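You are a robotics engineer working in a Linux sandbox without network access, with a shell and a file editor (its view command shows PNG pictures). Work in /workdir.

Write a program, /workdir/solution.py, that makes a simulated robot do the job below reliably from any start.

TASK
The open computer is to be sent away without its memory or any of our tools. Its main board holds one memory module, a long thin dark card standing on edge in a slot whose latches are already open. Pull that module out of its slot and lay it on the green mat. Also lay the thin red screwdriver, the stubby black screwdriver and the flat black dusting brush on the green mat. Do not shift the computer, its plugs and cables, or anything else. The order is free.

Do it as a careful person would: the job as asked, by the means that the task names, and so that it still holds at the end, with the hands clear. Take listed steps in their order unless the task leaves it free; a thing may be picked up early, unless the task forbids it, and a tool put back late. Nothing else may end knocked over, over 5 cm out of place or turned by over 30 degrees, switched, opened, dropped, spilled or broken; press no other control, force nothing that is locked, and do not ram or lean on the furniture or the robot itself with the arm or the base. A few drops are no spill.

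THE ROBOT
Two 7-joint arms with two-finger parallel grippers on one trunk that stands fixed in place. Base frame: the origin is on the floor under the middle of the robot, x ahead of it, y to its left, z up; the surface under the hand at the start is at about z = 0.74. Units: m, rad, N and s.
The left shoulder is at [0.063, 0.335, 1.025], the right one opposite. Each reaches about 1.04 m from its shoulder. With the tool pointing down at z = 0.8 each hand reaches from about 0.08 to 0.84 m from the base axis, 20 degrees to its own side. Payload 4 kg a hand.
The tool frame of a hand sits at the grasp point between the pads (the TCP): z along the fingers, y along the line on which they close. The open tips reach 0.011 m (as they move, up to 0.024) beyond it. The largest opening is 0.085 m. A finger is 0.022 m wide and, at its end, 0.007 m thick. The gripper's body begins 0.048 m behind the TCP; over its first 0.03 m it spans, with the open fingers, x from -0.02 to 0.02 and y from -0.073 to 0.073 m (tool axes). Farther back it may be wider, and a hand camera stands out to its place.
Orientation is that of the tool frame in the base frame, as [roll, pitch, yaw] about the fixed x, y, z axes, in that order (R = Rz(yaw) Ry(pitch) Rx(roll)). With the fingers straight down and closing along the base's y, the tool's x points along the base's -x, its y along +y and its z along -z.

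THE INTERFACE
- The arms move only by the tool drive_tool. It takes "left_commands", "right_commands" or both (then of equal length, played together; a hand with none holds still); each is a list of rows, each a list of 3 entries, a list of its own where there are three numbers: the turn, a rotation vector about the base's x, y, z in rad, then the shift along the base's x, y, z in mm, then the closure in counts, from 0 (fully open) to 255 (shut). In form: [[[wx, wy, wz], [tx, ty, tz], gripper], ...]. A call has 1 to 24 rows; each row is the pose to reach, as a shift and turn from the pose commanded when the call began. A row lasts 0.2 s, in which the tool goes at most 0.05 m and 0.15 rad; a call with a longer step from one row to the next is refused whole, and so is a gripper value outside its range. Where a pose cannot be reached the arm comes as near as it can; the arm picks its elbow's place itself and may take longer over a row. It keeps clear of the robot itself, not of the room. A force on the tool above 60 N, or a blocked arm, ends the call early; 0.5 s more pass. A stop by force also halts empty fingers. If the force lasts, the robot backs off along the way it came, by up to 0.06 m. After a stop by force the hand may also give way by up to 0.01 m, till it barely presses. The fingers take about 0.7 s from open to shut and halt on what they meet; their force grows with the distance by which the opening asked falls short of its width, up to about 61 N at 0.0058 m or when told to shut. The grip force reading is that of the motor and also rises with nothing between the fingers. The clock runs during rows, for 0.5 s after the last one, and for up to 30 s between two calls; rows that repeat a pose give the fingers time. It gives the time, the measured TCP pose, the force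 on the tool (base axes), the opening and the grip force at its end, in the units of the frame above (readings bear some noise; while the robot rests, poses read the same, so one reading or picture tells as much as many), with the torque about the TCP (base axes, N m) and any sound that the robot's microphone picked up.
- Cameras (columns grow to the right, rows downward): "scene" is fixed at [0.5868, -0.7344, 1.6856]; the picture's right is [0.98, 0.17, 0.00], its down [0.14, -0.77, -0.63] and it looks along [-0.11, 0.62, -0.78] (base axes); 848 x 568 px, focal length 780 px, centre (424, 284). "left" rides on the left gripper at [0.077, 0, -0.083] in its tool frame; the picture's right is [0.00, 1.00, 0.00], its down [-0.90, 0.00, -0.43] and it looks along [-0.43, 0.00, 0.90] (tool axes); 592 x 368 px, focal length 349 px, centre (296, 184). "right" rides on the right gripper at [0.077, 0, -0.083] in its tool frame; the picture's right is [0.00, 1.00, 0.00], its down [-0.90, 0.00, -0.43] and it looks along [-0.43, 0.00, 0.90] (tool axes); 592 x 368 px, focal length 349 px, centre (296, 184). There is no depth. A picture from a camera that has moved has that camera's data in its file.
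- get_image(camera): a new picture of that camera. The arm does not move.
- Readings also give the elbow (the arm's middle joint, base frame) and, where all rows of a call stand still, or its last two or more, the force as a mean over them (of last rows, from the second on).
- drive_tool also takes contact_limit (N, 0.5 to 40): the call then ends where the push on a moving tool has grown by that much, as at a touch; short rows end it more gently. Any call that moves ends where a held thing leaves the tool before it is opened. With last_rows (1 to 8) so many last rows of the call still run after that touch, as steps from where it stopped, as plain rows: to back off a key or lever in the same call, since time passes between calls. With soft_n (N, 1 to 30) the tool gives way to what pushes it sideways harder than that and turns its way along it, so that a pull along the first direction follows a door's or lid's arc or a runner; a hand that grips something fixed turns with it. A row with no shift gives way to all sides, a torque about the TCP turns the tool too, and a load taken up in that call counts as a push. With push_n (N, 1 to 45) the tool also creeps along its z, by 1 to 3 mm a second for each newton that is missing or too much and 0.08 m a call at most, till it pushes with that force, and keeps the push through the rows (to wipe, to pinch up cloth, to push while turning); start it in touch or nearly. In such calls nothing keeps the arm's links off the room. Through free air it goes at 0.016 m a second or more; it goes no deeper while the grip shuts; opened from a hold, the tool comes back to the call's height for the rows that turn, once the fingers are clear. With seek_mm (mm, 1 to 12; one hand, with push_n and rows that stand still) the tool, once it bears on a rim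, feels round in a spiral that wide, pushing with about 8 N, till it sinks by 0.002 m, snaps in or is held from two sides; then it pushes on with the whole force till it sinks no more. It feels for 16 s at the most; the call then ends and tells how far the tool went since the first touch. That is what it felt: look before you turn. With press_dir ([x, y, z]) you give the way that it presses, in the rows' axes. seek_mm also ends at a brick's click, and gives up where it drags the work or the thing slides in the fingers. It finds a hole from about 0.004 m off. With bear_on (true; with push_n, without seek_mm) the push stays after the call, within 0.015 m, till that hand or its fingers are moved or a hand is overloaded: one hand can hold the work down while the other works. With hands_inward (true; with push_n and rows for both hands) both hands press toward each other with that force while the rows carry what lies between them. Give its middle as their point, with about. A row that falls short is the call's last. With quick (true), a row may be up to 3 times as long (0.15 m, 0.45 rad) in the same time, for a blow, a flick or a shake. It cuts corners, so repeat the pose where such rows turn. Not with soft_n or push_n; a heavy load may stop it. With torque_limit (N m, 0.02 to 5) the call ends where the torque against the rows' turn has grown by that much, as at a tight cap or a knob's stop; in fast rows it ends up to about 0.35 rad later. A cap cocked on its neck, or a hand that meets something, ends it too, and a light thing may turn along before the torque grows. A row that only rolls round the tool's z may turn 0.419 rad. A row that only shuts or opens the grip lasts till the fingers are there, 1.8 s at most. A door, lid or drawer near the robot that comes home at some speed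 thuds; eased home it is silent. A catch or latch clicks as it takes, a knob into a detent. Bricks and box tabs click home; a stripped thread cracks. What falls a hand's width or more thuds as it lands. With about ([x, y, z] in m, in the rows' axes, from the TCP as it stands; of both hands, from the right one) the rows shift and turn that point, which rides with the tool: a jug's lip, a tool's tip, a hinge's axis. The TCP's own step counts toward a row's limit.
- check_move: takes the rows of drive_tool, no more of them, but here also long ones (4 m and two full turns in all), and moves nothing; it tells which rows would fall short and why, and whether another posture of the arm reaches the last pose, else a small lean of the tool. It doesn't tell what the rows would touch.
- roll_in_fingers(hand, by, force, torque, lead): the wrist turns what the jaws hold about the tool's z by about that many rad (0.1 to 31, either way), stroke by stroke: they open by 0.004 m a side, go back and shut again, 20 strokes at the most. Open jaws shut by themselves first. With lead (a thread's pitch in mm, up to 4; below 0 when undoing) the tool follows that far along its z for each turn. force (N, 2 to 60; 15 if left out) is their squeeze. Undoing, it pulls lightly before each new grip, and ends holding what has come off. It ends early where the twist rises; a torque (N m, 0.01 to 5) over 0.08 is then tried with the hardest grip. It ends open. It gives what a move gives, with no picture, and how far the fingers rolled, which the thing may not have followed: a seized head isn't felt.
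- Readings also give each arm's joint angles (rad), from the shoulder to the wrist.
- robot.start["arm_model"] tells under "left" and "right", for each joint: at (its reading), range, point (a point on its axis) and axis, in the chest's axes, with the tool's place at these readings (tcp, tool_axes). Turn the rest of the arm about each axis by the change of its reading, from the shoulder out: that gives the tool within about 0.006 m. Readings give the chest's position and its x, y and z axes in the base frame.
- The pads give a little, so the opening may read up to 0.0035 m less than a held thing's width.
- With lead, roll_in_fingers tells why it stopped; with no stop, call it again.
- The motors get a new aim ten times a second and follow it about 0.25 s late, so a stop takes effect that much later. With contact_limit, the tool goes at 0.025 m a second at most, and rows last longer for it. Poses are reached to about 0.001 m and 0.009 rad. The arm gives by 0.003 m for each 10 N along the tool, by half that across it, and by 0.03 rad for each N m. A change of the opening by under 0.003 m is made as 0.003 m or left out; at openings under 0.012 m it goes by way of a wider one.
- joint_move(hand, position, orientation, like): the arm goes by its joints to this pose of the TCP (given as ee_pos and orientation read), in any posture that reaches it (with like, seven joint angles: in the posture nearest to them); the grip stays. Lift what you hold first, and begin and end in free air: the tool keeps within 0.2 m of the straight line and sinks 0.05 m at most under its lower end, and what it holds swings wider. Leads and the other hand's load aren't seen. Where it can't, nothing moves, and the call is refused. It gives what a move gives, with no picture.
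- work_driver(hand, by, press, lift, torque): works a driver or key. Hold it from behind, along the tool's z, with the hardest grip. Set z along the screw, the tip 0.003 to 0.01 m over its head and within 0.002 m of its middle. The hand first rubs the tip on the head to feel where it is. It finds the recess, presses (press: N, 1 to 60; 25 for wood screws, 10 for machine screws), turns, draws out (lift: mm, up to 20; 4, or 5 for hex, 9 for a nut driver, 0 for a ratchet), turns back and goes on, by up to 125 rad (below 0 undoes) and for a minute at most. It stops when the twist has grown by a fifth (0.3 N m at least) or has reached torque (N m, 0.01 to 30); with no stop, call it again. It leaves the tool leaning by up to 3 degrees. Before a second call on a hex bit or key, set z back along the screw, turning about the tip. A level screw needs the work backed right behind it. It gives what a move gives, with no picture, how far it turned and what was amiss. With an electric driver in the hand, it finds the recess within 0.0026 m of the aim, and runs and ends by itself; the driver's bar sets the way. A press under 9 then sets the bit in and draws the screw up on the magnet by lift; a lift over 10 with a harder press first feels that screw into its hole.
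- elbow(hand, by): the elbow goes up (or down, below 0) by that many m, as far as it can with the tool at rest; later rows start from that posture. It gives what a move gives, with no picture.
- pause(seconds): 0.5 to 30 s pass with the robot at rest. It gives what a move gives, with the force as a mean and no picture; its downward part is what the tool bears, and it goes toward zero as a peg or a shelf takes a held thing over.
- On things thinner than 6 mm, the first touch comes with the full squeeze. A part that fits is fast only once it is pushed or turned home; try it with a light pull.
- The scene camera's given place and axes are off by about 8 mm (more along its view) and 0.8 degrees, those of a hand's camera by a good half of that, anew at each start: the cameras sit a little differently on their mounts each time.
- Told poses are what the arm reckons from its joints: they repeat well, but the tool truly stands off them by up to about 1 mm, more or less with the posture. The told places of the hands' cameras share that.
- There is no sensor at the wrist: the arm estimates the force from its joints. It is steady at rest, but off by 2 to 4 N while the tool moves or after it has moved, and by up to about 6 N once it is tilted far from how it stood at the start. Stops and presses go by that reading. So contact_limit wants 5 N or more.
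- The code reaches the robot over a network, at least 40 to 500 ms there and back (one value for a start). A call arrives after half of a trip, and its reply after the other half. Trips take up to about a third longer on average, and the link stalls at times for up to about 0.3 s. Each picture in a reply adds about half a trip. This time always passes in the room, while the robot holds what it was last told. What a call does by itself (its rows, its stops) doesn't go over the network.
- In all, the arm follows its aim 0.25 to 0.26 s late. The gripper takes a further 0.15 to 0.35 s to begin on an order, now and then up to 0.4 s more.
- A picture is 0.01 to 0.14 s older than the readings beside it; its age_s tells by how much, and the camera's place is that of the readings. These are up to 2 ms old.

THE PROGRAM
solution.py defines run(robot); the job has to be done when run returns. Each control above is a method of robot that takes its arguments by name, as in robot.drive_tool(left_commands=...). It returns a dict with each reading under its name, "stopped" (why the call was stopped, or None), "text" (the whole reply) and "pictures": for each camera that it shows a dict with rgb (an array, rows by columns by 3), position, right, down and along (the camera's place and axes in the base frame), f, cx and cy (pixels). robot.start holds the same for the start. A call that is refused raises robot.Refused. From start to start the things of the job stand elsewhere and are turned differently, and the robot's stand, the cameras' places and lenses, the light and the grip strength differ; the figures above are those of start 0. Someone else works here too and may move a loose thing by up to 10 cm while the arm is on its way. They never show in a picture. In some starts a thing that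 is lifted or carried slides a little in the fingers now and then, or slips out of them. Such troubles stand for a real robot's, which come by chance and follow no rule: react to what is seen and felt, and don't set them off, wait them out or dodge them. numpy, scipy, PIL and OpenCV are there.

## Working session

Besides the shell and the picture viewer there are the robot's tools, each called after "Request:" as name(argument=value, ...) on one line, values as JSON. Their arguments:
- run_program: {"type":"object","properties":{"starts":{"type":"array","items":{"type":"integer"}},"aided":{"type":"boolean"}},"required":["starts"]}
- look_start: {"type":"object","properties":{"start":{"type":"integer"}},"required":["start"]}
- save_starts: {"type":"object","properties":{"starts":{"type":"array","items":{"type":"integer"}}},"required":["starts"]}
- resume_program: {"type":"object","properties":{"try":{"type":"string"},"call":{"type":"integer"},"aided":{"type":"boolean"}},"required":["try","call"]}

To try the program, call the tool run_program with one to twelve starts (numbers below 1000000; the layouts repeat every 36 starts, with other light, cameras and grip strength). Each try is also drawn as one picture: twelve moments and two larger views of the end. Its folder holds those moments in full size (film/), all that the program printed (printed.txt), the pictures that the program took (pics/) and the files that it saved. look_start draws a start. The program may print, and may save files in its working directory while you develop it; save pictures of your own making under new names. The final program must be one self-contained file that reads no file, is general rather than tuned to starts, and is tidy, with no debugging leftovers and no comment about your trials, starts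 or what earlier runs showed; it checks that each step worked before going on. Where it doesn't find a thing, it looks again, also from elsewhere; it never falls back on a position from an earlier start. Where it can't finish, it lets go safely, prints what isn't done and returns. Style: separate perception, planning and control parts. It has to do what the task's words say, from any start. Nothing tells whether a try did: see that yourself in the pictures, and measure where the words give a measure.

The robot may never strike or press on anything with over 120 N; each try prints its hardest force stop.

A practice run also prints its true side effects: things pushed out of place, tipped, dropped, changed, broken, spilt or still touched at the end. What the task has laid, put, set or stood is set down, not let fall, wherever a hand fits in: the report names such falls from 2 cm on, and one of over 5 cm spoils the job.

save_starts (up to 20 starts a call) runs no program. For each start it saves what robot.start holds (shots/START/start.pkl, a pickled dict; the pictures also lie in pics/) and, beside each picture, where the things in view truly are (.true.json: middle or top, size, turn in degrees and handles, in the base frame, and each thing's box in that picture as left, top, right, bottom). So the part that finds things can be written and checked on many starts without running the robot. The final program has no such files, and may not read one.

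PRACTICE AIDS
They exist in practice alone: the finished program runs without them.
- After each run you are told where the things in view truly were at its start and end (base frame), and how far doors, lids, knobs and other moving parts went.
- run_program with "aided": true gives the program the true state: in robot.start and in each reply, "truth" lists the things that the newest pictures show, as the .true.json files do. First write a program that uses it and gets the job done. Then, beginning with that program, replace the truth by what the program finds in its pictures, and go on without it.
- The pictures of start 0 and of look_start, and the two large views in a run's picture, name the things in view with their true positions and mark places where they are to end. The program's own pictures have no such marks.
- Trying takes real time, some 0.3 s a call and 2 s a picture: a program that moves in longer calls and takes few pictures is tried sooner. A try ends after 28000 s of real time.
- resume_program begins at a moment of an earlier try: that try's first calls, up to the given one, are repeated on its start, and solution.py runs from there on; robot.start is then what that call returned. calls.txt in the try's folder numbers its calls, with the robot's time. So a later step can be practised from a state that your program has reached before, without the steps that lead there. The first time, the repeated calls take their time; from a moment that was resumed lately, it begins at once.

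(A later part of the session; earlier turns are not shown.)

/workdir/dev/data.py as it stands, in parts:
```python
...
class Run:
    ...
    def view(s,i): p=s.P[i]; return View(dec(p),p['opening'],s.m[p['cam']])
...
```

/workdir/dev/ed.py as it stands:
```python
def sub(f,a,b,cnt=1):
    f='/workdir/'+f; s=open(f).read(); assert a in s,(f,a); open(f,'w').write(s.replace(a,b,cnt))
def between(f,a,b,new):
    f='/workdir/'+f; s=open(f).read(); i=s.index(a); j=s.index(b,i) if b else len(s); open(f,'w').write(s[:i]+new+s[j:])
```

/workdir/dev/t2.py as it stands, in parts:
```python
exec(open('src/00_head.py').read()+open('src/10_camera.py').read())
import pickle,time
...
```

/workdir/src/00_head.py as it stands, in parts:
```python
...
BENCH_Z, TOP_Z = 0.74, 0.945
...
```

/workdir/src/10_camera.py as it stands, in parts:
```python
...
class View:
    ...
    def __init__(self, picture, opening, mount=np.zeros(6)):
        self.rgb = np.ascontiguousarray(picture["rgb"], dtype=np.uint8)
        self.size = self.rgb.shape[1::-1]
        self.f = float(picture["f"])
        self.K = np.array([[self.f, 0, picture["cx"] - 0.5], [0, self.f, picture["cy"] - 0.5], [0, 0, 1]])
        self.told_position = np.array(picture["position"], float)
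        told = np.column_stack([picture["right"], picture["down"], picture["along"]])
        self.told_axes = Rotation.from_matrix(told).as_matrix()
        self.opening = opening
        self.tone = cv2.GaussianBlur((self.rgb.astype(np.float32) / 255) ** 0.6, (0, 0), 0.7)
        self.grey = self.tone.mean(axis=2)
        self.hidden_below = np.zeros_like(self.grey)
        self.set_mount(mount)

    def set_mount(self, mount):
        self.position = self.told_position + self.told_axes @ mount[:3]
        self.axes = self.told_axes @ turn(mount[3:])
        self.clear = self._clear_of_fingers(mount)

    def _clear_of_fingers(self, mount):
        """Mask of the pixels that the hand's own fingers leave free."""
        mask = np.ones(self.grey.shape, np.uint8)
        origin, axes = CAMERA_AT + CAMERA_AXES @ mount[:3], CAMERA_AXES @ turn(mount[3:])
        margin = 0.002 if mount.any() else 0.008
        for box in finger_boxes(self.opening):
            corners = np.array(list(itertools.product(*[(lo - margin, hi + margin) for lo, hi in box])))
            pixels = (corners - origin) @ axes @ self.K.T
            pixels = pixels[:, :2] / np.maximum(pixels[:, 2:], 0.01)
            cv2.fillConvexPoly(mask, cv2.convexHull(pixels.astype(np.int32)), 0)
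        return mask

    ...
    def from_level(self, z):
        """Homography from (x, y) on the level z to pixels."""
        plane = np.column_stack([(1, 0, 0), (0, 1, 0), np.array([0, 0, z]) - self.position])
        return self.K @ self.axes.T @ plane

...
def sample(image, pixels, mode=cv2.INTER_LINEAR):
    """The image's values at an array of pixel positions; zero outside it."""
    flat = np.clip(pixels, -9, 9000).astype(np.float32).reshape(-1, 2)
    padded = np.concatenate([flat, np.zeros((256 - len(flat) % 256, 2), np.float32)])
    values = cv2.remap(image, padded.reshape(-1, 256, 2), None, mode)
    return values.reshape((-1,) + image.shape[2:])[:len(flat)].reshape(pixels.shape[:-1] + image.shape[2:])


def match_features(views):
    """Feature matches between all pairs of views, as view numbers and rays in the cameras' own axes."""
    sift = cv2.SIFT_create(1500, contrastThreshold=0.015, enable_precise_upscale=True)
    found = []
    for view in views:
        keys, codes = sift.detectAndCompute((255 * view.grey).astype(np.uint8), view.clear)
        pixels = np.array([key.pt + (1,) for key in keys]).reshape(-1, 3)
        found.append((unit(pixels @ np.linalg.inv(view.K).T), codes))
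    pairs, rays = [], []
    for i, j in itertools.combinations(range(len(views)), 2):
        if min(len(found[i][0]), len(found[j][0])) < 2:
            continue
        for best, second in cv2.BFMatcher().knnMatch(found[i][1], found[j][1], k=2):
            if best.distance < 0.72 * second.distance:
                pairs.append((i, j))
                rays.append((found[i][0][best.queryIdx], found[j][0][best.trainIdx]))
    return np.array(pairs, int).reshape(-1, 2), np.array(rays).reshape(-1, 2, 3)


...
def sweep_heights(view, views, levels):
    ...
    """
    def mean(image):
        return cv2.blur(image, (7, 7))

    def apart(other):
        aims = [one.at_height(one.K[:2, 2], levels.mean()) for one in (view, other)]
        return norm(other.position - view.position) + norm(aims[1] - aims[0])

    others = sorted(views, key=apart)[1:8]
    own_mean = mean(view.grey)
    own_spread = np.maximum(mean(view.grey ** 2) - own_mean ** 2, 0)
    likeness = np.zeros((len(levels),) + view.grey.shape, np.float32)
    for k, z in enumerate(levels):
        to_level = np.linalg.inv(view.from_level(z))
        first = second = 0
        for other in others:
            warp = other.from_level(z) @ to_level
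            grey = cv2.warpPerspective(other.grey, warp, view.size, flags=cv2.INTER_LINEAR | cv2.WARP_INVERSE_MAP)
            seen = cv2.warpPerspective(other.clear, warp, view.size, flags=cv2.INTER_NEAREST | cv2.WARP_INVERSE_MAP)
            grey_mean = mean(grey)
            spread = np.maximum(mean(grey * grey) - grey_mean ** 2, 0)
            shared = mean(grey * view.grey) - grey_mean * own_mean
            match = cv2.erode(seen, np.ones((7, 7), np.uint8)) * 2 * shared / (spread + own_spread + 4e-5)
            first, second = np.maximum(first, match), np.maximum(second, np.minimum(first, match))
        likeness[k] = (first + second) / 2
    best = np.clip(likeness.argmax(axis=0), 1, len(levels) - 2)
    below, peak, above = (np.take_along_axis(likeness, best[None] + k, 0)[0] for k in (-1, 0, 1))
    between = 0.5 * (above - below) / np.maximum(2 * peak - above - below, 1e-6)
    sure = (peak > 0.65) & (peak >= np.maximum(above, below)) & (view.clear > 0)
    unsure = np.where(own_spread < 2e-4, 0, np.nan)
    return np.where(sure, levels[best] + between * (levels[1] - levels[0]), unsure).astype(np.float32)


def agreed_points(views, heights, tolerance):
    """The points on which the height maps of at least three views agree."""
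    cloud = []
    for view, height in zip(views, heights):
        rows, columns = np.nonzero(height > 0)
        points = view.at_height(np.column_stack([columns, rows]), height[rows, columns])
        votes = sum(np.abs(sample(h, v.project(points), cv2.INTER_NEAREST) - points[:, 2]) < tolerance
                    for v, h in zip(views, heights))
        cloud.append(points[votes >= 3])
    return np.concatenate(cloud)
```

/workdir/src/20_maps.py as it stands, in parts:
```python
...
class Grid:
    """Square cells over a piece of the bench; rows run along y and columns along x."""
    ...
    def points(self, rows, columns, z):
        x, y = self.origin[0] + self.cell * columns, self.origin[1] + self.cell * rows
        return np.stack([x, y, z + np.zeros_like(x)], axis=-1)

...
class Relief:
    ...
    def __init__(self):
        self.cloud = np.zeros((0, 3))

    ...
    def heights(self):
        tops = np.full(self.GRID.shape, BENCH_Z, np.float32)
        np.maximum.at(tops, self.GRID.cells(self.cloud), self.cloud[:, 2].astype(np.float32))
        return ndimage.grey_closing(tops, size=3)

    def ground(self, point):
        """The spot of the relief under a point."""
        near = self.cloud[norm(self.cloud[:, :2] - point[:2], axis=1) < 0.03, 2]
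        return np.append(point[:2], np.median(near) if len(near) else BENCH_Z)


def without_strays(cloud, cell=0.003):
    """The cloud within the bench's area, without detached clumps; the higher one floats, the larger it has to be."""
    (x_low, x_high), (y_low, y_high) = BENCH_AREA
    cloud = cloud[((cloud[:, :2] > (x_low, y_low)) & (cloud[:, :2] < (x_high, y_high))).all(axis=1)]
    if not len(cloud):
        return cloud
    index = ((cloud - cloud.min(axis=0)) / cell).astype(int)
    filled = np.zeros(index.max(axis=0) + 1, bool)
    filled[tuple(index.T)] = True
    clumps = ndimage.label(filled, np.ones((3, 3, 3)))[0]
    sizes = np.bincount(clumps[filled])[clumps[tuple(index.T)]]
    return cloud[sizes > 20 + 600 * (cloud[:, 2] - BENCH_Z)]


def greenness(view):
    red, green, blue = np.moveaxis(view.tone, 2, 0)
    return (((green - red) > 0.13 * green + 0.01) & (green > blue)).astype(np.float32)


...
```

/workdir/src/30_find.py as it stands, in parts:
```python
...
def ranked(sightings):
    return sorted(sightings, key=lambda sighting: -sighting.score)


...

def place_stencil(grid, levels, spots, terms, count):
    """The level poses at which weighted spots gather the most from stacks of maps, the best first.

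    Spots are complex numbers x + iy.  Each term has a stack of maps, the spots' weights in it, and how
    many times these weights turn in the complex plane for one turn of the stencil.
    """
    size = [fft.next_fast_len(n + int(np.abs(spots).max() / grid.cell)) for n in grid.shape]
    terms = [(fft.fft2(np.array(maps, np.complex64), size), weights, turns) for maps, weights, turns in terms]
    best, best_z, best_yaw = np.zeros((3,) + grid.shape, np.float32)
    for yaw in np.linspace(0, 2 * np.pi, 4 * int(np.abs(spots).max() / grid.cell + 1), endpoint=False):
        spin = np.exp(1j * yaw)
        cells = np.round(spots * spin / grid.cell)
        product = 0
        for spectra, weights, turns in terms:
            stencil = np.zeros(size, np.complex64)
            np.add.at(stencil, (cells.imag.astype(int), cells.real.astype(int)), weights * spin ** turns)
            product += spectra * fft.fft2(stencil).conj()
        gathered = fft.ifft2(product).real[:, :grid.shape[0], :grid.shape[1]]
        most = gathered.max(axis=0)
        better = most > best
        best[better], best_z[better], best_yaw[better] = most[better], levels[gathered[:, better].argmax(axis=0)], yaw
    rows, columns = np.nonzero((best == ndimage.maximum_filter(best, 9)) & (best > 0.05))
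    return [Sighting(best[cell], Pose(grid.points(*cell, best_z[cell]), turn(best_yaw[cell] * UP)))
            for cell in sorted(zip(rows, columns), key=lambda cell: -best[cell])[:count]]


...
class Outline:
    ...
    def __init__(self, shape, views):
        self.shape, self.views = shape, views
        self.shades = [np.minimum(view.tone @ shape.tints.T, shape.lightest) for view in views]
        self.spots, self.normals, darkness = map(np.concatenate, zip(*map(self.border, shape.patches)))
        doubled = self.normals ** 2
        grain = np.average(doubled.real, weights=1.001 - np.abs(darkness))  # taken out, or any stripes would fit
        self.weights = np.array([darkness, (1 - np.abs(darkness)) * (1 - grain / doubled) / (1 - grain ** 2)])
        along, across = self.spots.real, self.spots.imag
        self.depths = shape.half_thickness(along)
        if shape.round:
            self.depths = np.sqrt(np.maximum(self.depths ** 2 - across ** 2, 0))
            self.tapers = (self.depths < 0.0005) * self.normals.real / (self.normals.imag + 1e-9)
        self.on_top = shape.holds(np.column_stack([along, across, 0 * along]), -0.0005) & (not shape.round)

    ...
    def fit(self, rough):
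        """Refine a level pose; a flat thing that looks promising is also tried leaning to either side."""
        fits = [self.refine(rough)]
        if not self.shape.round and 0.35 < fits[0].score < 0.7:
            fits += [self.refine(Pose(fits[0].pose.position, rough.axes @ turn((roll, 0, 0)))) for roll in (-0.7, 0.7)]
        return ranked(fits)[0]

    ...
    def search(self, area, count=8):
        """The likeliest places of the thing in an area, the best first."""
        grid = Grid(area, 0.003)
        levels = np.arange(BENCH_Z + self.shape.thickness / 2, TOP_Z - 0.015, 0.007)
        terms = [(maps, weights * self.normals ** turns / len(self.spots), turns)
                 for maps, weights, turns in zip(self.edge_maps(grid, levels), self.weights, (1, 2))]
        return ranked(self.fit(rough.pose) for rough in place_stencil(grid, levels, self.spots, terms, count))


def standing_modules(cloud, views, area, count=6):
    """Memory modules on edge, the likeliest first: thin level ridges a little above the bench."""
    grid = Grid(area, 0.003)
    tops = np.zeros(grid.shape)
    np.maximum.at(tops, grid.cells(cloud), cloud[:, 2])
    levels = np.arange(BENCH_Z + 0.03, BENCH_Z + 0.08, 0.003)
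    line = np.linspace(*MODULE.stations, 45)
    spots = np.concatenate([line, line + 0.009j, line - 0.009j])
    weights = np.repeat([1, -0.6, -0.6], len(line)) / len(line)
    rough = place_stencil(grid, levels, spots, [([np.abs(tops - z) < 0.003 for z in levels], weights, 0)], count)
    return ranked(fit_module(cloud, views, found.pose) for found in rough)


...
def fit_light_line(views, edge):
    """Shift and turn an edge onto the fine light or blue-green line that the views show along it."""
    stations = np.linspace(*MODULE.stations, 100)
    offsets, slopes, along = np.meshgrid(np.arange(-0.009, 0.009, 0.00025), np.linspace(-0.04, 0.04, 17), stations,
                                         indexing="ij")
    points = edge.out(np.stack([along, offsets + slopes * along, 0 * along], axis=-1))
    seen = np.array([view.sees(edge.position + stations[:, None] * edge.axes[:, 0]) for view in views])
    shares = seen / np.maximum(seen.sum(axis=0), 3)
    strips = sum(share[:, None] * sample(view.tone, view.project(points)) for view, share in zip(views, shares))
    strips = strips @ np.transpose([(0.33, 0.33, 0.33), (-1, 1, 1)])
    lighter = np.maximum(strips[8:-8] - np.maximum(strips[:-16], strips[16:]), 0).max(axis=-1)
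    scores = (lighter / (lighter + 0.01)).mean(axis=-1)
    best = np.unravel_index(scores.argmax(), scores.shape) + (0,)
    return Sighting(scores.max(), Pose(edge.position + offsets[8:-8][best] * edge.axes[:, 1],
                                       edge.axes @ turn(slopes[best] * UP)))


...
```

```bash
cd /workdir && cat src/60_job.py dev/spy.py dev/slip.py dev/data.py dev/cache.py dev/t3.py dev/lg dev/ll dev/par dev/ed.py
```

```text
# ======================================================================
# Control: picking up and laying down
# ======================================================================

def take(arm, shape, thing, grasp, wary):
    """Go down round the thing and grip it; when wary, see on the way that it still lies there."""
    def check():
        if wary and not grasp.by_faces and not Outline(shape, [arm.look()]).confirms(thing):
            raise Setback("it is no longer seen where it was")

    arm.travel(grasp.pose.at_height(HOVER_Z))
    arm.set_opening(grasp.opening)
    arm.raise_elbow()
    if arm.touch(grasp.pose.shifted(0.045 * UP), force=10):
        raise Setback("the hand met something on its way down")
    check()
    to_the_ground = 0.0 if shape.round or grasp.by_faces else 0.005
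    if arm.touch(grasp.pose.shifted(-to_the_ground * UP)):
        arm.move(arm.aim.shifted((0.0005 + tip_reach(grasp.width) - tip_reach(grasp.opening)) * UP))
    if arm.pose.position[2] > grasp.pose.position[2] + 0.006:
        raise Setback("the hand met something on its way down")
    check()
    arm.set_opening(0)
    if not arm.holding or abs(arm.opening - grasp.width) > 0.005:
        found = arm.opening
        arm.set_opening(grasp.opening)
        raise Setback(f"the fingers shut to {1000 * found:.0f} mm")


def carry(arm, plan):
    """Draw the thing straight up, slowly at first, and bring it over its place."""
    def move(goal, step):
        arm.move(goal, step=step)
        if not arm.holding:
            raise Setback("it has slipped out of the fingers")

    move(arm.aim.shifted(0.03 * UP), 0.003)
    move(arm.aim.at_height(plan.carry_z), 0.02)
    move(plan.release.at_height(plan.carry_z), 0.025)
    arm.raise_elbow()
    move(plan.release.shifted(0.04 * UP), 0.025)


def set_down(arm, floor, grasp):
    """Lower the hand towards a pose till the thing rests, let go and draw back."""
    arm.touch(floor)
    if not arm.holding:
        raise Setback("it has slipped out of the fingers")
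    arm.set_opening(arm.opening + (0.009 if grasp.by_faces else grasp.opening - grasp.width))
    closing = arm.aim.axes[:, 1]
    if grasp.by_faces and abs(closing[2]) > 0.3:
        from_under_it = -np.sign(closing[2]) * level(bearing(closing))
        arm.move(arm.aim.shifted(0.025 * from_under_it + 0.002 * UP), step=0.003)
    arm.move(arm.aim.shifted(0.04 * UP), step=0.01)


# ======================================================================
# Control: the job
# ======================================================================

class Job:
    """Works through the things with one arm at a time, while the other rests at the side."""
    THINGS = (BRUSH, STUBBY, RED, MODULE)
    ROUNDS, ATTEMPTS = 3, 5
    CLOSE, FAR = 0.21, 0.38

    def __init__(self, robot):
        self.arms = {side: Arm(robot, side) for side in ("left", "right")}
        self.setbacks = (Setback, robot.Refused)
        self.arm = None
        self.bench = Bench()
        self.done = set()

    def use(self, arm):
        if self.arm not in (None, arm):
            self.arm.travel(self.arm.rest)
        self.arm = arm
        return arm

    def survey(self):
        """Look over the whole bench with each hand; this also calibrates their cameras."""
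        everything = []
        for arm in self.arms.values():
            views = self.use(arm).look_from(survey_poses(arm.outward))
            if not arm.mount.any():
                mount = calibrate_mount(views)
                if mount is None:
                    raise Setback(f"the {arm.side} camera shows too little to be calibrated")
                arm.mount = mount
                for view in views:
                    view.set_mount(mount)
            everything += views
        self.bench.relief.update(everything, 0.004)
        self.bench.mat.update(everything)
        self.bench.first_views = self.bench.first_views or everything
        return everything

    def inspect(self, target, distance, swing=0.0):
        """Stereo views of a target; the other arm takes them only if it gets a clearly better look."""
        heights = self.bench.relief.heights()
        options = {arm: inspection(arm.reach, heights, target, distance, swing) for arm in self.arms.values()}
        arm = min(options, key=lambda arm: options[arm][0] + 0.05 * (arm is not self.arm))
        views = self.use(arm).look_from(options[arm][1])
        if views:
            self.bench.relief.update(views, 0.012 * distance)
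            if self.bench.mat.lies_under(target) and self.bench.mat.lies_under(views[0].position):
                self.bench.mat.update(views)
        return views

    def look_for(self, shape, spot, distance, least, swing=0.0):
        views = self.inspect(spot, distance, swing)
        return self.bench.find(shape, views, area_around(spot, 0.8 * distance), least) if views else []

    def leads(self, shape, hint):
        """Spots where the thing may lie; looks farther afield as they run out."""
        def anywhere(views):
            return self.bench.find(shape, views, BENCH_AREA, Bench.WORTH_A_LOOK)

        if hint is None:
            yield from (pose.position for pose in anywhere(self.bench.first_views or self.survey())[:3])
        else:
            yield hint
            yield from (pose.position for pose in self.look_for(shape, hint, self.FAR, Bench.WORTH_A_LOOK, 0.8)[:2])
        yield from (pose.position for pose in anywhere(self.survey())[:4])

    def locate(self, shape, hint):
        """The thing's pose from a close look centred on it, or None if it is nowhere to be seen."""
        for spot in self.leads(shape, hint):
            found = self.look_for(shape, spot, self.CLOSE, Bench.SURE)
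            if found and norm(found[0].position - spot) > 0.03:
                found = self.look_for(shape, found[0].position, self.CLOSE, Bench.SURE)
            if found:
                self.bench.note(shape, found[0])
                return found[0]
        return None

    def fetch(self, shape):
        """Bring one thing to the mat, again if need be, till it is seen lying well there."""
        mat = self.bench.mat
        hint = self.bench.last_seen[shape].position if shape in self.bench.last_seen else None
        failed, tried_at, laid, changed_hands = [], None, False, False
        for attempt in itertools.count():
            thing = self.locate(shape, hint)
            if thing is None:
                raise Setback("it is nowhere to be seen")
            if mat.bears(shape, thing) and (laid or not mat.off_centre(thing.position)):
                break
            hint = thing.position
            self.bench.relief.remove(shape, thing)
            planner = Planner(self.bench, {side: arm.reach for side, arm in self.arms.items()})
            handicaps = {side: (arm is not self.arm) * (5 if changed_hands else 0.5) for side, arm in self.arms.items()}
            plan = planner.plan(shape, thing, handicaps, failed) if attempt < self.ATTEMPTS else None
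            if plan is None:
                if mat.bears(shape, thing):
                    break
                raise Setback("no way to bring it to the mat has been found")
            changed_hands = plan.side != self.arm.side
            arm = self.use(self.arms[plan.side])
            if changed_hands:
                continue
            try:
                take(arm, shape, thing, plan.grasp, tried_at is None or norm(tried_at - hint) > 0.003)
                carry(arm, plan)
                set_down(arm, plan.release.shifted(-0.01 * UP), plan.grasp)
                hint, laid = plan.laid.position, True
            except self.setbacks as setback:
                print(f"{shape.name}: {setback}")
                failed.append(plan.grasp)
                tried_at, laid = hint, False
                if arm.holding:
                    set_down(arm, arm.aim.at_height(BENCH_Z), plan.grasp)
                hint = self.bench.relief.ground(arm.pose.out(plan.grasp.pose.into(thing.position)))
        mat.cover(shape, thing)

    def review(self):
        """Look at the mat once more and take back what no longer lies as it was laid."""
        places = {shape: self.bench.last_seen[shape] for shape in self.done}
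        views = self.inspect(np.mean([pose.position for pose in places.values()], axis=0), self.FAR)
        self.done = {shape for shape, pose in places.items()
                     if views and Outline(shape, views).refine(pose).score > Bench.SURE}

    def work(self):
        for arm in self.arms.values():
            arm.unfold()
        for rounds_left in reversed(range(self.ROUNDS)):
            due = [shape for shape in self.THINGS if shape not in self.done]
            for shape in due:
                try:
                    self.fetch(shape)
                    self.done.add(shape)
                except self.setbacks as setback:
                    print(f"{shape.name}: {setback}")
            if rounds_left and self.done.intersection(due):
                self.review()
        self.use(None)


def run(robot):
    job = Job(robot)
    try:
        job.work()
    except job.setbacks as setback:
        print(f"Stopped: {setback}")
    for shape in job.THINGS:
        print(f"The {shape.name} lies on the mat." if shape in job.done else
              f"NOT DONE: the {shape.name} has not been seen on the mat.")


# ---- development wrapper: logs calls and saves pictures
import pickle, time, traceback
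class Spy:
    def __init__(s,r): s.r=r; s.start=r.start; s.Refused=r.Refused; s.pics=[]; s.last=r.start; s.truth={t['name']:t for t in r.start.get('truth',[])}; s.log=open('log.txt','w'); s.tag=''
    def say(s,*a): print(*a,file=s.log); s.log.flush()
    def __getattr__(s,n):
        def f(**k):
            try: r=getattr(s.r,n)(**k)
            except s.Refused as e: s.say('REFUSED',n,e); raise
            if n=='get_image':
                c=k['camera']; p=dict(r['pictures'][c]); p['cam']=c; p['opening']=s.last.get(c+'_opening'); p['truth']=r.get('truth'); p['tag']=s.tag
                p['rgb']=cv2.imencode('.png',p['rgb'])[1]; s.pics.append(p); s.say('  pic',len(s.pics)-1,c)
                for t in r.get('truth') or []:
                    o=s.truth.get(t['name'])
                    if any(w in t['name'] for w in('four giga','screwdriver','brush')) and (o is None or norm(np.array(o['centre'])-t['centre'])>0.0015 or abs(o['tilt']-t['tilt'])>1): s.say('    TRUTH',t['name'],t['centre'],t['yaw'],t['tilt'],t['foot_top_z'])
                    s.truth[t['name']]=t
            elif n!='check_move':
                s.last=r; h=k.get('hand') or ('left' if 'left_commands' in k else 'right')
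                ex={a:b for a,b in r.items() if not a.startswith(('left_','right_','chest','stopped')) and 'joints allow' not in a and a not in('text','time','truth','pictures')}
                s.say(' ',r['time'],n[:5],h[0],r[h+'_ee_pos'],'F',r[h+'_ft_force'],'op',r[h+'_opening'],r[h+'_gripper_force'],'q',np.round(r[h+'_joint angles'],1).tolist(),{a:b for a,b in k.items() if a in('contact_limit','by','push_n','soft_n')} or '',(r['stopped'] or '')[:70],ex or '')
            return r
        return f
def _fmt(p): return f"{p.position.round(4).tolist()} yaw {np.degrees(bearing(p.axes[:,0])):.0f} sl {np.degrees(np.arcsin(p.axes[2,0])):.0f} r {np.degrees(np.arcsin(p.axes[2,1]*0.99999)):.0f}"
def _wrap(owner,name,before=None,after=None):
    f=getattr(owner,name) if owner else globals()[name]
    def g(*a,**k):
        if before: before(*a,**k)
        r=f(*a,**k)
        if after: after(r,*a,**k)
        return r
    setattr(owner,name,g) if owner else globals().__setitem__(name,g)
def _tag(t): SPY.tag=t; SPY.say('--',t)
_wrap(Job,'survey',lambda j:_tag('resurvey' if j.bench.first_views else 'survey'),lambda r,j:SPY.say('mounts',[(1000*a.mount).round(1).tolist() for a in j.arms.values()],'mat',j.bench.mat.middle.round(3),round(j.bench.mat.radius,3)))
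_wrap(Job,'fetch',lambda j,s:SPY.say('=====',s.name))
_wrap(Job,'review',lambda j:_tag('review'),lambda r,j:SPY.say('reviewed',len(j.done)))
_wrap(Job,'look_for',lambda j,s,p,d,*a:_tag(('close ' if d<0.3 else 'far ')+s.name))
_wrap(Outline,'search',None,lambda r,o,*a:SPY.say('search',' | '.join(f'{x.score:.2f} {_fmt(x.pose)}' for x in r[:3])))
_wrap(Outline,'confirms',None,lambda r,o,p:SPY.say('confirms',r,round(o.score(p),2)))
_wrap(None,'standing_modules',None,lambda r,*a:SPY.say('standing',' | '.join(f'{x.score:.2f} {_fmt(x.pose)}' for x in r[:3])))
_wrap(Bench,'note',lambda b,s,p:SPY.say('located',s.name,_fmt(p)))
_wrap(Planner,'plan',None,lambda p,pl,s,t,*a:SPY.say('plan',p and (p.side,round(float(p.cost),2),round(float(p.grasp.cost),2),'pitch',round(np.degrees(p.grasp.pitch)),t.into(p.grasp.pose.position).round(3).tolist(),round(float(p.grasp.opening),3),_fmt(p.laid),round(p.carry_z,3))))
_wrap(None,'take',lambda a,s,*x:_tag('pick '+s.name))
_wrap(None,'carry',lambda *x:SPY.say('-- carry'))
_wrap(None,'set_down',lambda *x:SPY.say('-- set down'))
_run=run
def run(robot):
    global print, SPY
    SPY=s=Spy(robot); _p=__builtins__['print'] if isinstance(__builtins__,dict) else __builtins__.print
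    def print(*a,**k):
        _p(*a,**k)
        if 'file' not in k: _p('>>',*a,file=s.log)
    t=time.process_time()
    try: _run(s)
    finally: pickle.dump(s.pics,open('pics.pkl','wb')); s.say('cpu',time.process_time()-t)

# ---- development experiment: open the fingers once during each thing's first carry
_carry=carry; _dropped=set(); _shape=[None]; Job.ROUNDS=1; Job.ATTEMPTS=7
_wrap(Job,'fetch',lambda j,s:_shape.__setitem__(0,s))
def carry(a,plan):
    s=_shape[0]; robot=a.robot
    if s in _dropped or s not in DROP: return _carry(a,plan)
    _dropped.add(s); rng=np.random.default_rng(int(robot.start['pictures']['scene']['rgb'].sum())+len(_dropped))
    u=rng.random(); early,mid={MODULE:(0.3,0.6),RED:(0.2,0.5),STUBBY:(0.1,0.3),BRUSH:(0.05,0.15)}[s]
    a.move(a.aim.shifted(rng.uniform(0.025,0.04)*UP),step=0.003)
    if u>early: a.move(a.aim.at_height(plan.carry_z if u>mid else rng.uniform(a.aim.position[2],plan.carry_z)),step=0.02)
    if u>mid:
        w=a.way([plan.release.at_height(plan.carry_z)],0.025); n=1+int(len(w)*rng.uniform(0,0.9)); w=w[:n+3]; c=a.closure; a.closure=a.counts(a.opening+0.012)
        rows=[[Rotation.from_matrix(p.axes@a.aim.axes.T).as_rotvec().tolist(),(1000*(p.position-a.aim.position)).tolist(),c if i<n-1 else a.closure] for i,p in enumerate(w)][:24]
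        a.reading=robot.drive_tool(**{a.side+'_commands':rows}); a.aim=a.pose; a.drive([a.aim]*2)
    else: a.set_opening(a.opening+0.012)
    a.set_opening(0)
    raise Setback('TEST DROP')
import pickle,sys,glob,os,time
SRC=sorted(glob.glob('/workdir/src/*.py'))
exec(compile(''.join(open(f).read() for f in SRC),'/workdir/all.py','exec'))
open('/workdir/all.py','w').write(''.join(open(f).read() for f in SRC))
np.set_printoptions(precision=4,suppress=True,linewidth=200)
RUNS=['004_start1']+[f'005_start{i}' for i in [0]+list(range(2,13))]
KEY={STUBBY:'stubby screwdriver',RED:'small red screwdriver',BRUSH:'dusting brush',MODULE:'four gigabyte memory module'}
def raw(run):
    P=pickle.load(open(f'/workdir/runs/{run}/pics.pkl','rb'))
    return P
def dec(p):
    q=dict(p); q['rgb']=cv2.imdecode(p['rgb'],1); return q
def mounts(run,P):
    f=f'/workdir/runs/{run}/mounts.pkl'
    if not os.path.exists(f):
        m={}
        for s in('left','right'):
            V=[View(dec(p),p['opening']) for p in P if p['tag']=='survey' and p['cam']==s]
            m[s]=calibrate_mount(V)
        pickle.dump(m,open(f,'wb'))
    return pickle.load(open(f,'rb'))
class Run:
    def __init__(s,run):
        s.name=run; s.P=raw(run); s.m=mounts(run,s.P); s.truths=[]; t={}
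        for p in s.P:
            t=dict(t); t.update({x['name']:x for x in p['truth'] or []}); s.truths.append(t)
    def idx(s,tag,cam=None): return [i for i,p in enumerate(s.P) if p['tag']==tag and p['cam']!='scene' and cam in(None,p['cam'])]
    def view(s,i): p=s.P[i]; return View(dec(p),p['opening'],s.m[p['cam']])
    def views(s,tag,cam=None): return [s.view(i) for i in s.idx(tag,cam)]
    def true(s,shape,i):
        t=s.truths[i][KEY[shape]]; y=np.radians(t['yaw']+(90 if shape in(RED,MODULE) else 0))
        R=turn(y*UP)
        if shape is MODULE and t['tilt']<45: R=R@turn((np.pi/2,0,0))
        return Pose(np.array(t['centre']),R)
def tile(ims,cols,out):
    ims=list(ims)
    h=max(i.shape[0] for i in ims); w=max(i.shape[1] for i in ims)
    ims=[cv2.copyMakeBorder(i if i.ndim==3 else cv2.cvtColor(i,cv2.COLOR_GRAY2BGR),0,h-i.shape[0]+2,0,w-i.shape[1]+2,0) for i in ims]
    while len(ims)%cols: ims.append(ims[0]*0)
    cv2.imwrite(out,np.vstack([np.hstack(ims[i:i+cols]) for i in range(0,len(ims),cols)]))
def bgr(v,g=0.7,label=None):
    im=(255*(v.rgb[:,:,::-1]/255.)**g).astype(np.uint8).copy()
    if label: cv2.putText(im,str(label),(5,20),0,0.6,(0,255,255),2)
    return im
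from d1 import *
cv2.setNumThreads(1)
R7=[f'007_start{i}' for i in (15,16,17,18,19,2,8,36,37,39,40,41)]
def groups(r):
    """consecutive picture groups: (tag, indices)"""
    out=[]
    for tag,g in itertools.groupby([i for i,p in enumerate(r.P) if p['cam']!='scene'],key=lambda i:r.P[i]['tag']):
        g=list(g); n=len(r.idx('survey')) if 'survey' in tag else 1 if tag.startswith('pick') else 4
        out+=[(tag,g[k:k+n]) for k in range(0,len(g),n)]
    return out
def relief(r):
    f=f'/workdir/runs/{r.name}/cloud2.npy'; R=Relief()
    if not os.path.exists(f): R.update(r.views('survey'),0.004); np.save(f,R.cloud.astype(np.float32))
    R.cloud=np.load(f).astype(float); return R
if __name__=='__main__':
    for run in (DR+R7)[int(sys.argv[1])::2]: t=time.time(); print(run,len(relief(Run(run)).cloud),time.time()-t,flush=True)
from cache import *
r=Run('008_start50'); B=Bench(); B.relief=relief(r); V=r.views('survey'); B.relief.shade(V); B.mat.update(V); print(B.mat.middle,B.mat.radius,r.truths[17]['green antistatic mat'])
RE={'left':Reach(np.array([0.063,0.335,1.025])),'right':Reach(np.array([0.063,-0.335,1.025]))}
st=pickle.load(open(glob.glob('/workdir/shots/*/start.pkl')[0],'rb')); RE={s:Reach(np.array(st['arm_model'][s]['point'][1])+st['chest position']) for s in RE}
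H=B.relief.heights()
for tg in ([0.581,0.041,0.758],[0.425,0.032,0.745],[0.464,-0.164,0.773],[0.395,-0.16,0.807],[0.66,0.27,0.745],[0.37,0,0.91]):
  for d,sw in((0.21,0),(0.38,0.8)):
    for s in RE: t=time.time(); c,P=inspection(RE[s],H,np.array(tg),d,sw); print(tg,d,s,round(c,2),np.mean([p.out(CAMERA_AT) for p in P],0)-tg,round(time.time()-t,1))
for s in KEY:
    th=r.true(s,17)
    if s is RED: th=th.shifted(-0.0213*th.axes[:,0])
    B.relief.remove(s,th); t=time.time(); p=Planner(B,RE).plan(s,th,{'left':0,'right':0},[]); print(s.name,p.side,p.cost,p.grasp.cost,p.laid.position,time.time()-t); B.mat.cover(s,p.laid)
#!/bin/bash
# brief log
grep -v "^  pic\|^  [0-9]" /workdir/runs/$1/log.txt | cut -c1-${2:-170}
#!/bin/bash
grep -v "^  pic" /workdir/runs/$1/log.txt | sed 's/ q \[[^]]*\]//' | cut -c1-${2:-170}
#!/bin/bash
export OMP_NUM_THREADS=1 OPENBLAS_NUM_THREADS=1
s=$1; shift
python $s 0 "$@" > o0 2>&1 & python $s 1 "$@" > o1 2>&1; wait; cat o0 o1
def sub(f,a,b,cnt=1):
    f='/workdir/'+f; s=open(f).read(); assert a in s,(f,a); open(f,'w').write(s.replace(a,b,cnt))
def between(f,a,b,new):
    f='/workdir/'+f; s=open(f).read(); i=s.index(a); j=s.index(b,i) if b else len(s); open(f,'w').write(s[:i]+new+s[j:])
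```

```bash
cd /workdir && for s in 72 82 84; do tail -2 runs/010_start$s/log.txt | cut -c1-150; done; cat /sys/fs/cgroup/memory.events /sys/fs/cgroup/memory.peak /sys/fs/cgroup/memory.max 2>&1; dmesg 2>&1 | tail -5; free -m; cat dev/d1.py | head -20; cat dev/e1.py
```

```text
  pic 21 right
mounts [[-3.0, -3.9, -5.4, 4.3, 0.3, -8.6], [-1.4, 3.1, -6.3, -4.4, -1.1, -1.6]] mat [0.725 0.182 0.742] 0.124
  pic 21 right
mounts [[1.8, -3.4, -1.1, -5.0, -2.1, -1.2], [1.7, -1.2, -9.8, -0.7, -0.8, 1.8]] mat [0.626 0.23  0.742] 0.124
  pic 21 right
mounts [[-1.8, -7.1, -1.5, -4.6, -3.0, 0.6], [1.1, 0.9, -6.8, 11.2, -1.3, -0.6]] mat [0.677 0.28  0.742] 0.124
cat: /sys/fs/cgroup/memory.events: No such file or directory
cat: /sys/fs/cgroup/memory.peak: No such file or directory
cat: /sys/fs/cgroup/memory.max: No such file or directory
bash: line 159: dmesg: command not found
               total        used        free      shared  buff/cache   available
Mem:            3984         328        3367          13         517        3656
Swap:              0           0           0
from data import *
DR=[f'008_start{i}' for i in list(range(42,53))+[55]]
if __name__=='__main__':
  ims={s:[] for s in KEY}
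  for run in DR:
    r=Run(run)
    for s in KEY:
        I=r.idx('fallen '+s.name)
        if not I: continue
        t=r.truths[I[-1]][KEY[s]]
        print(run[9:],s.name[:6],len(I),t['centre'],t['yaw'],t['tilt'],t['foot_top_z'])
        v=r.view(I[0]); p=v.project(np.array(t['centre']))
        im=cv2.getRectSubPix(bgr(v),(240,200),tuple(map(float,p))); im=cv2.resize(im,None,fx=1.6,fy=1.6,interpolation=cv2.INTER_CUBIC); cv2.putText(im,run[9:],(5,20),0,0.6,(0,255,255),2); ims[s].append(im)
  print(t)
  tile(ims[MODULE]+ims[STUBBY],5,'a.png'); tile(ims[RED]+ims[BRUSH],5,'b.png')
from cache import *
def miss(s,p,c):
    d=p.into(c)
    if s is RED: d[0]=abs(d[0])-0.0213
    return norm(d)
def desc(s,F,c):
    T=[f for f in F if miss(s,f.pose,c)<0.01]; O=[f for f in F if miss(s,f.pose,c)>=0.01]
    a=f'T {T[0].score:.2f} e{1000*miss(s,T[0].pose,c):.1f} z{1000*(T[0].pose.position-c)[2]:.1f} sl{np.degrees(np.arcsin(T[0].pose.axes[2,0])):.0f} r{np.degrees(np.arcsin(T[0].pose.axes[2,1])):.0f}' if T else 'T ----'
    b=f'F {O[0].score:.2f} d{1000*miss(s,O[0].pose,c):.0f}' if O else ''
    return f'{a:29} {b:12}'+('!' if not T or (O and O[0].score>T[0].score) else ' ')
def shape_of(tag): return [s for s in KEY if tag.endswith(s.name)][0]
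if __name__=='__main__':
  mode=sys.argv[2]
  for run in (DR if mode in('fallen','resurvey') else R7 if mode=='close' else R7+DR)[int(sys.argv[1])::2]:
    r=Run(run); R=relief(r)
    for tag,I in groups(r):
        if not tag.startswith(mode): continue
        V=[r.view(i) for i in I]; R.shade(V)
        for s in ([BRUSH,STUBBY,RED] if mode=='survey' else [shape_of(tag)]):
            if len(sys.argv)>3 and s.name[:3] not in sys.argv[3]: continue
            t=r.truths[I[-1]][KEY[s]]; c=np.array(t['centre'])
            if c[2]<0.7 or (s is MODULE and t['tilt']<5): continue
            t0=time.time(); F=Outline(s,V).search(BENCH_AREA if 'survey' in mode else area_around(c,0.17))
            print(s.name[:6],run[9:],I[0],desc(s,F,c),f'{time.time()-t0:.0f}s',flush=True)
```

```bash
cd /workdir && cp -r src src_v2 && cd dev && cat > p.py <<'E'
from ed import *
f='src/10_camera.py'
sub(f,'''        self.tone = cv2.GaussianBlur((self.rgb.astype(np.float32) / 255) ** 0.6, (0, 0), 0.7)
        self.grey = self.tone.mean(axis=2)
        self.hidden_below = np.zeros_like(self.grey)
        self.set_mount(mount)
''','''        self.hidden_below = np.zeros(self.rgb.shape[:2], np.float32)
        self.set_mount(mount)

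    def tone(self):
        """The picture with its shadows lifted and its grain smoothed."""
        return cv2.GaussianBlur(cv2.LUT(self.rgb, np.linspace(0, 1, 256, dtype=np.float32) ** 0.6), (0, 0), 0.7)

    def grey(self):
        return self.tone().mean(axis=2)
''')
sub(f,'mask = np.ones(self.grey.shape, np.uint8)','mask = np.ones(self.rgb.shape[:2], np.uint8)')
sub(f,'(255 * view.grey)','(255 * view.grey())')
between(f,'    others = sorted(views, key=apart)[1:8]','    best = np.clip(','''    others = [(other, other.grey()) for other in sorted(views, key=apart)[1:8]]
    own = view.grey()
    own_mean = mean(own)
    own_spread = np.maximum(mean(own * own) - own_mean ** 2, 0)
    likeness = np.zeros(own.shape + levels.shape, np.float16)
    for k, z in enumerate(levels):
        to_level = np.linalg.inv(view.from_level(z))
        first = second = 0
        for other, picture in others:
            warp = other.from_level(z) @ to_level
            grey = cv2.warpPerspective(picture, warp, view.size, flags=cv2.INTER_LINEAR | cv2.WARP_INVERSE_MAP)
            seen = cv2.warpPerspective(other.clear, warp, view.size, flags=cv2.INTER_NEAREST | cv2.WARP_INVERSE_MAP)
            grey_mean = mean(grey)
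            spread = np.maximum(mean(grey * grey) - grey_mean ** 2, 0)
            shared = mean(grey * own) - grey_mean * own_mean
            match = cv2.erode(seen, np.ones((7, 7), np.uint8)) * 2 * shared / (spread + own_spread + 4e-5)
            first, second = np.maximum(first, match), np.maximum(second, np.minimum(first, match))
        likeness[..., k] = (first + second) / 2
''')
sub(f,'likeness.argmax(axis=0)','likeness.argmax(axis=2)')
sub(f,'below, peak, above = (np.take_along_axis(likeness, best[None] + k, 0)[0] for k in (-1, 0, 1))','below, peak, above = cv2.split(np.take_along_axis(likeness, best[..., None] + (-1, 0, 1), 2).astype(np.float32))')
sub(f,'cloud.append(points[votes >= 3])','cloud.append(points[votes >= 3].astype(np.float32))')
sub(f,'''The points on which the height maps of at least three views agree.''','''The points above the bench on which the height maps of at least three views agree.''')
sub(f,'np.nonzero(height > 0)','np.nonzero(height > BENCH_Z + 0.003)')
f='src/20_maps.py'
sub(f,'self.cloud = np.zeros((0, 3))','self.cloud = np.zeros((0, 3), np.float32)')
between(f,'        near = self.cloud[norm(','\n\ndef without_strays','''        around = point + 0.003 * (np.indices((15, 15, 1)).T - 7)
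        return np.append(point[:2], np.median(self.heights()[self.GRID.cells(around)]))
''')
sub(f,'self.cloud[:, 2].astype(np.float32))','self.cloud[:, 2])')
sub(f,'/ cell).astype(int)\n    filled','/ cell).astype(np.int16)\n    filled')
sub(f,'np.moveaxis(view.tone, 2, 0)','cv2.split(view.tone())')
f='src/30_find.py'
between(f,'def place_stencil','    rows, columns = np.nonzero((best ==','''def place_stencil(grid, levels, maps_at, spots, weights, turns, count):
    """The level poses at which weighted spots gather the most from some kinds of maps, the best first.

    Spots are complex numbers x + iy.  For each kind, maps_at gives a stack of maps, one for each level asked;
    weights has the spots' weights, and turns how often these go round in the complex plane as the stencil does.
    """
    radius = int(np.abs(spots).max() / grid.cell + 1)
    size = [fft.next_fast_len(n + radius) for n in grid.shape]
    best, best_z, best_yaw = np.zeros((3,) + grid.shape, np.float32)
    for some in np.array_split(levels, 1 + len(levels) * best.size // 600_000):
        spectra = fft.fft2(np.asarray(maps_at(grid, some), np.complex64), size)
        for yaw in np.linspace(0, 2 * np.pi, 4 * radius, endpoint=False):
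            spin = np.exp(1j * yaw)
            cells = np.round(spots * spin / grid.cell)
            product = 0
            for spectrum, weight, times in zip(spectra, weights, turns):
                stencil = np.zeros(size, np.complex64)
                np.add.at(stencil, (cells.imag.astype(int), cells.real.astype(int)), weight * spin ** times)
                product += spectrum * fft.fft2(stencil).conj()
            gathered = fft.ifft2(product).real[:, :grid.shape[0], :grid.shape[1]]
            most = gathered.max(axis=0)
            better = most > best
            best[better], best_z[better], best_yaw[better] = most[better], some[gathered[:, better].argmax(axis=0)], yaw
''')
sub(f,'np.minimum(view.tone @ shape.tints.T, shape.lightest) for','np.minimum(view.tone() @ shape.tints.T, shape.lightest) for')
between(f,'        grid = Grid(area, 0.003)\n        levels = np.arange(BENCH_Z + self','\n\ndef standing_modules','''        levels = np.arange(BENCH_Z + self.shape.thickness / 2, TOP_Z - 0.015, 0.007)
        weights = self.weights * [self.normals, self.normals ** 2] / len(self.spots)
        rough = place_stencil(Grid(area, 0.003), levels, self.edge_maps, self.spots, weights, (1, 2), count)
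        return ranked(self.fit(found.pose) for found in rough)
''')
between(f,'    grid = Grid(area, 0.003)\n    tops =','    levels = np.arange(BENCH_Z + 0.03,','''    def tops_at(grid, levels):
        tops = np.zeros(grid.shape)
        np.maximum.at(tops, grid.cells(cloud), cloud[:, 2])
        return [[np.abs(tops - z) < 0.003 for z in levels]]

''')
sub(f,'place_stencil(grid, levels, spots, [([np.abs(tops - z) < 0.003 for z in levels], weights, 0)], count)','place_stencil(Grid(area, 0.003), levels, tops_at, spots, [weights], [0], count)')
sub(f,'sample(view.tone, ','sample(view.tone(), ')
E
python p.py && python m1.py
```

```text
start ['VmRSS:\t   93496 kB'] 91 0.8
run ['VmRSS:\t  133208 kB'] 129 0.8
views ['VmRSS:\t  155936 kB'] 152 1.0
calib ['VmRSS:\t  217640 kB'] 212 4.1
relief ['VmRSS:\t  263704 kB'] 272 68.3
(722793, 3)
mat ['VmRSS:\t  263840 kB'] 272 68.5
outline ['VmRSS:\t  264004 kB'] 272 68.6
Sighting(score=np.float64(0.7805200126684471), pose=Pose(position=array([ 0.6242, -0.1344,  0.9068]), axes=array([[-0.4162, -0.9092,  0.0112],
       [ 0.9092, -0.4159,  0.0204],
       [-0.0139,  0.0187,  0.9997]])))
search ['VmRSS:\t  265256 kB'] 329 106.1
```

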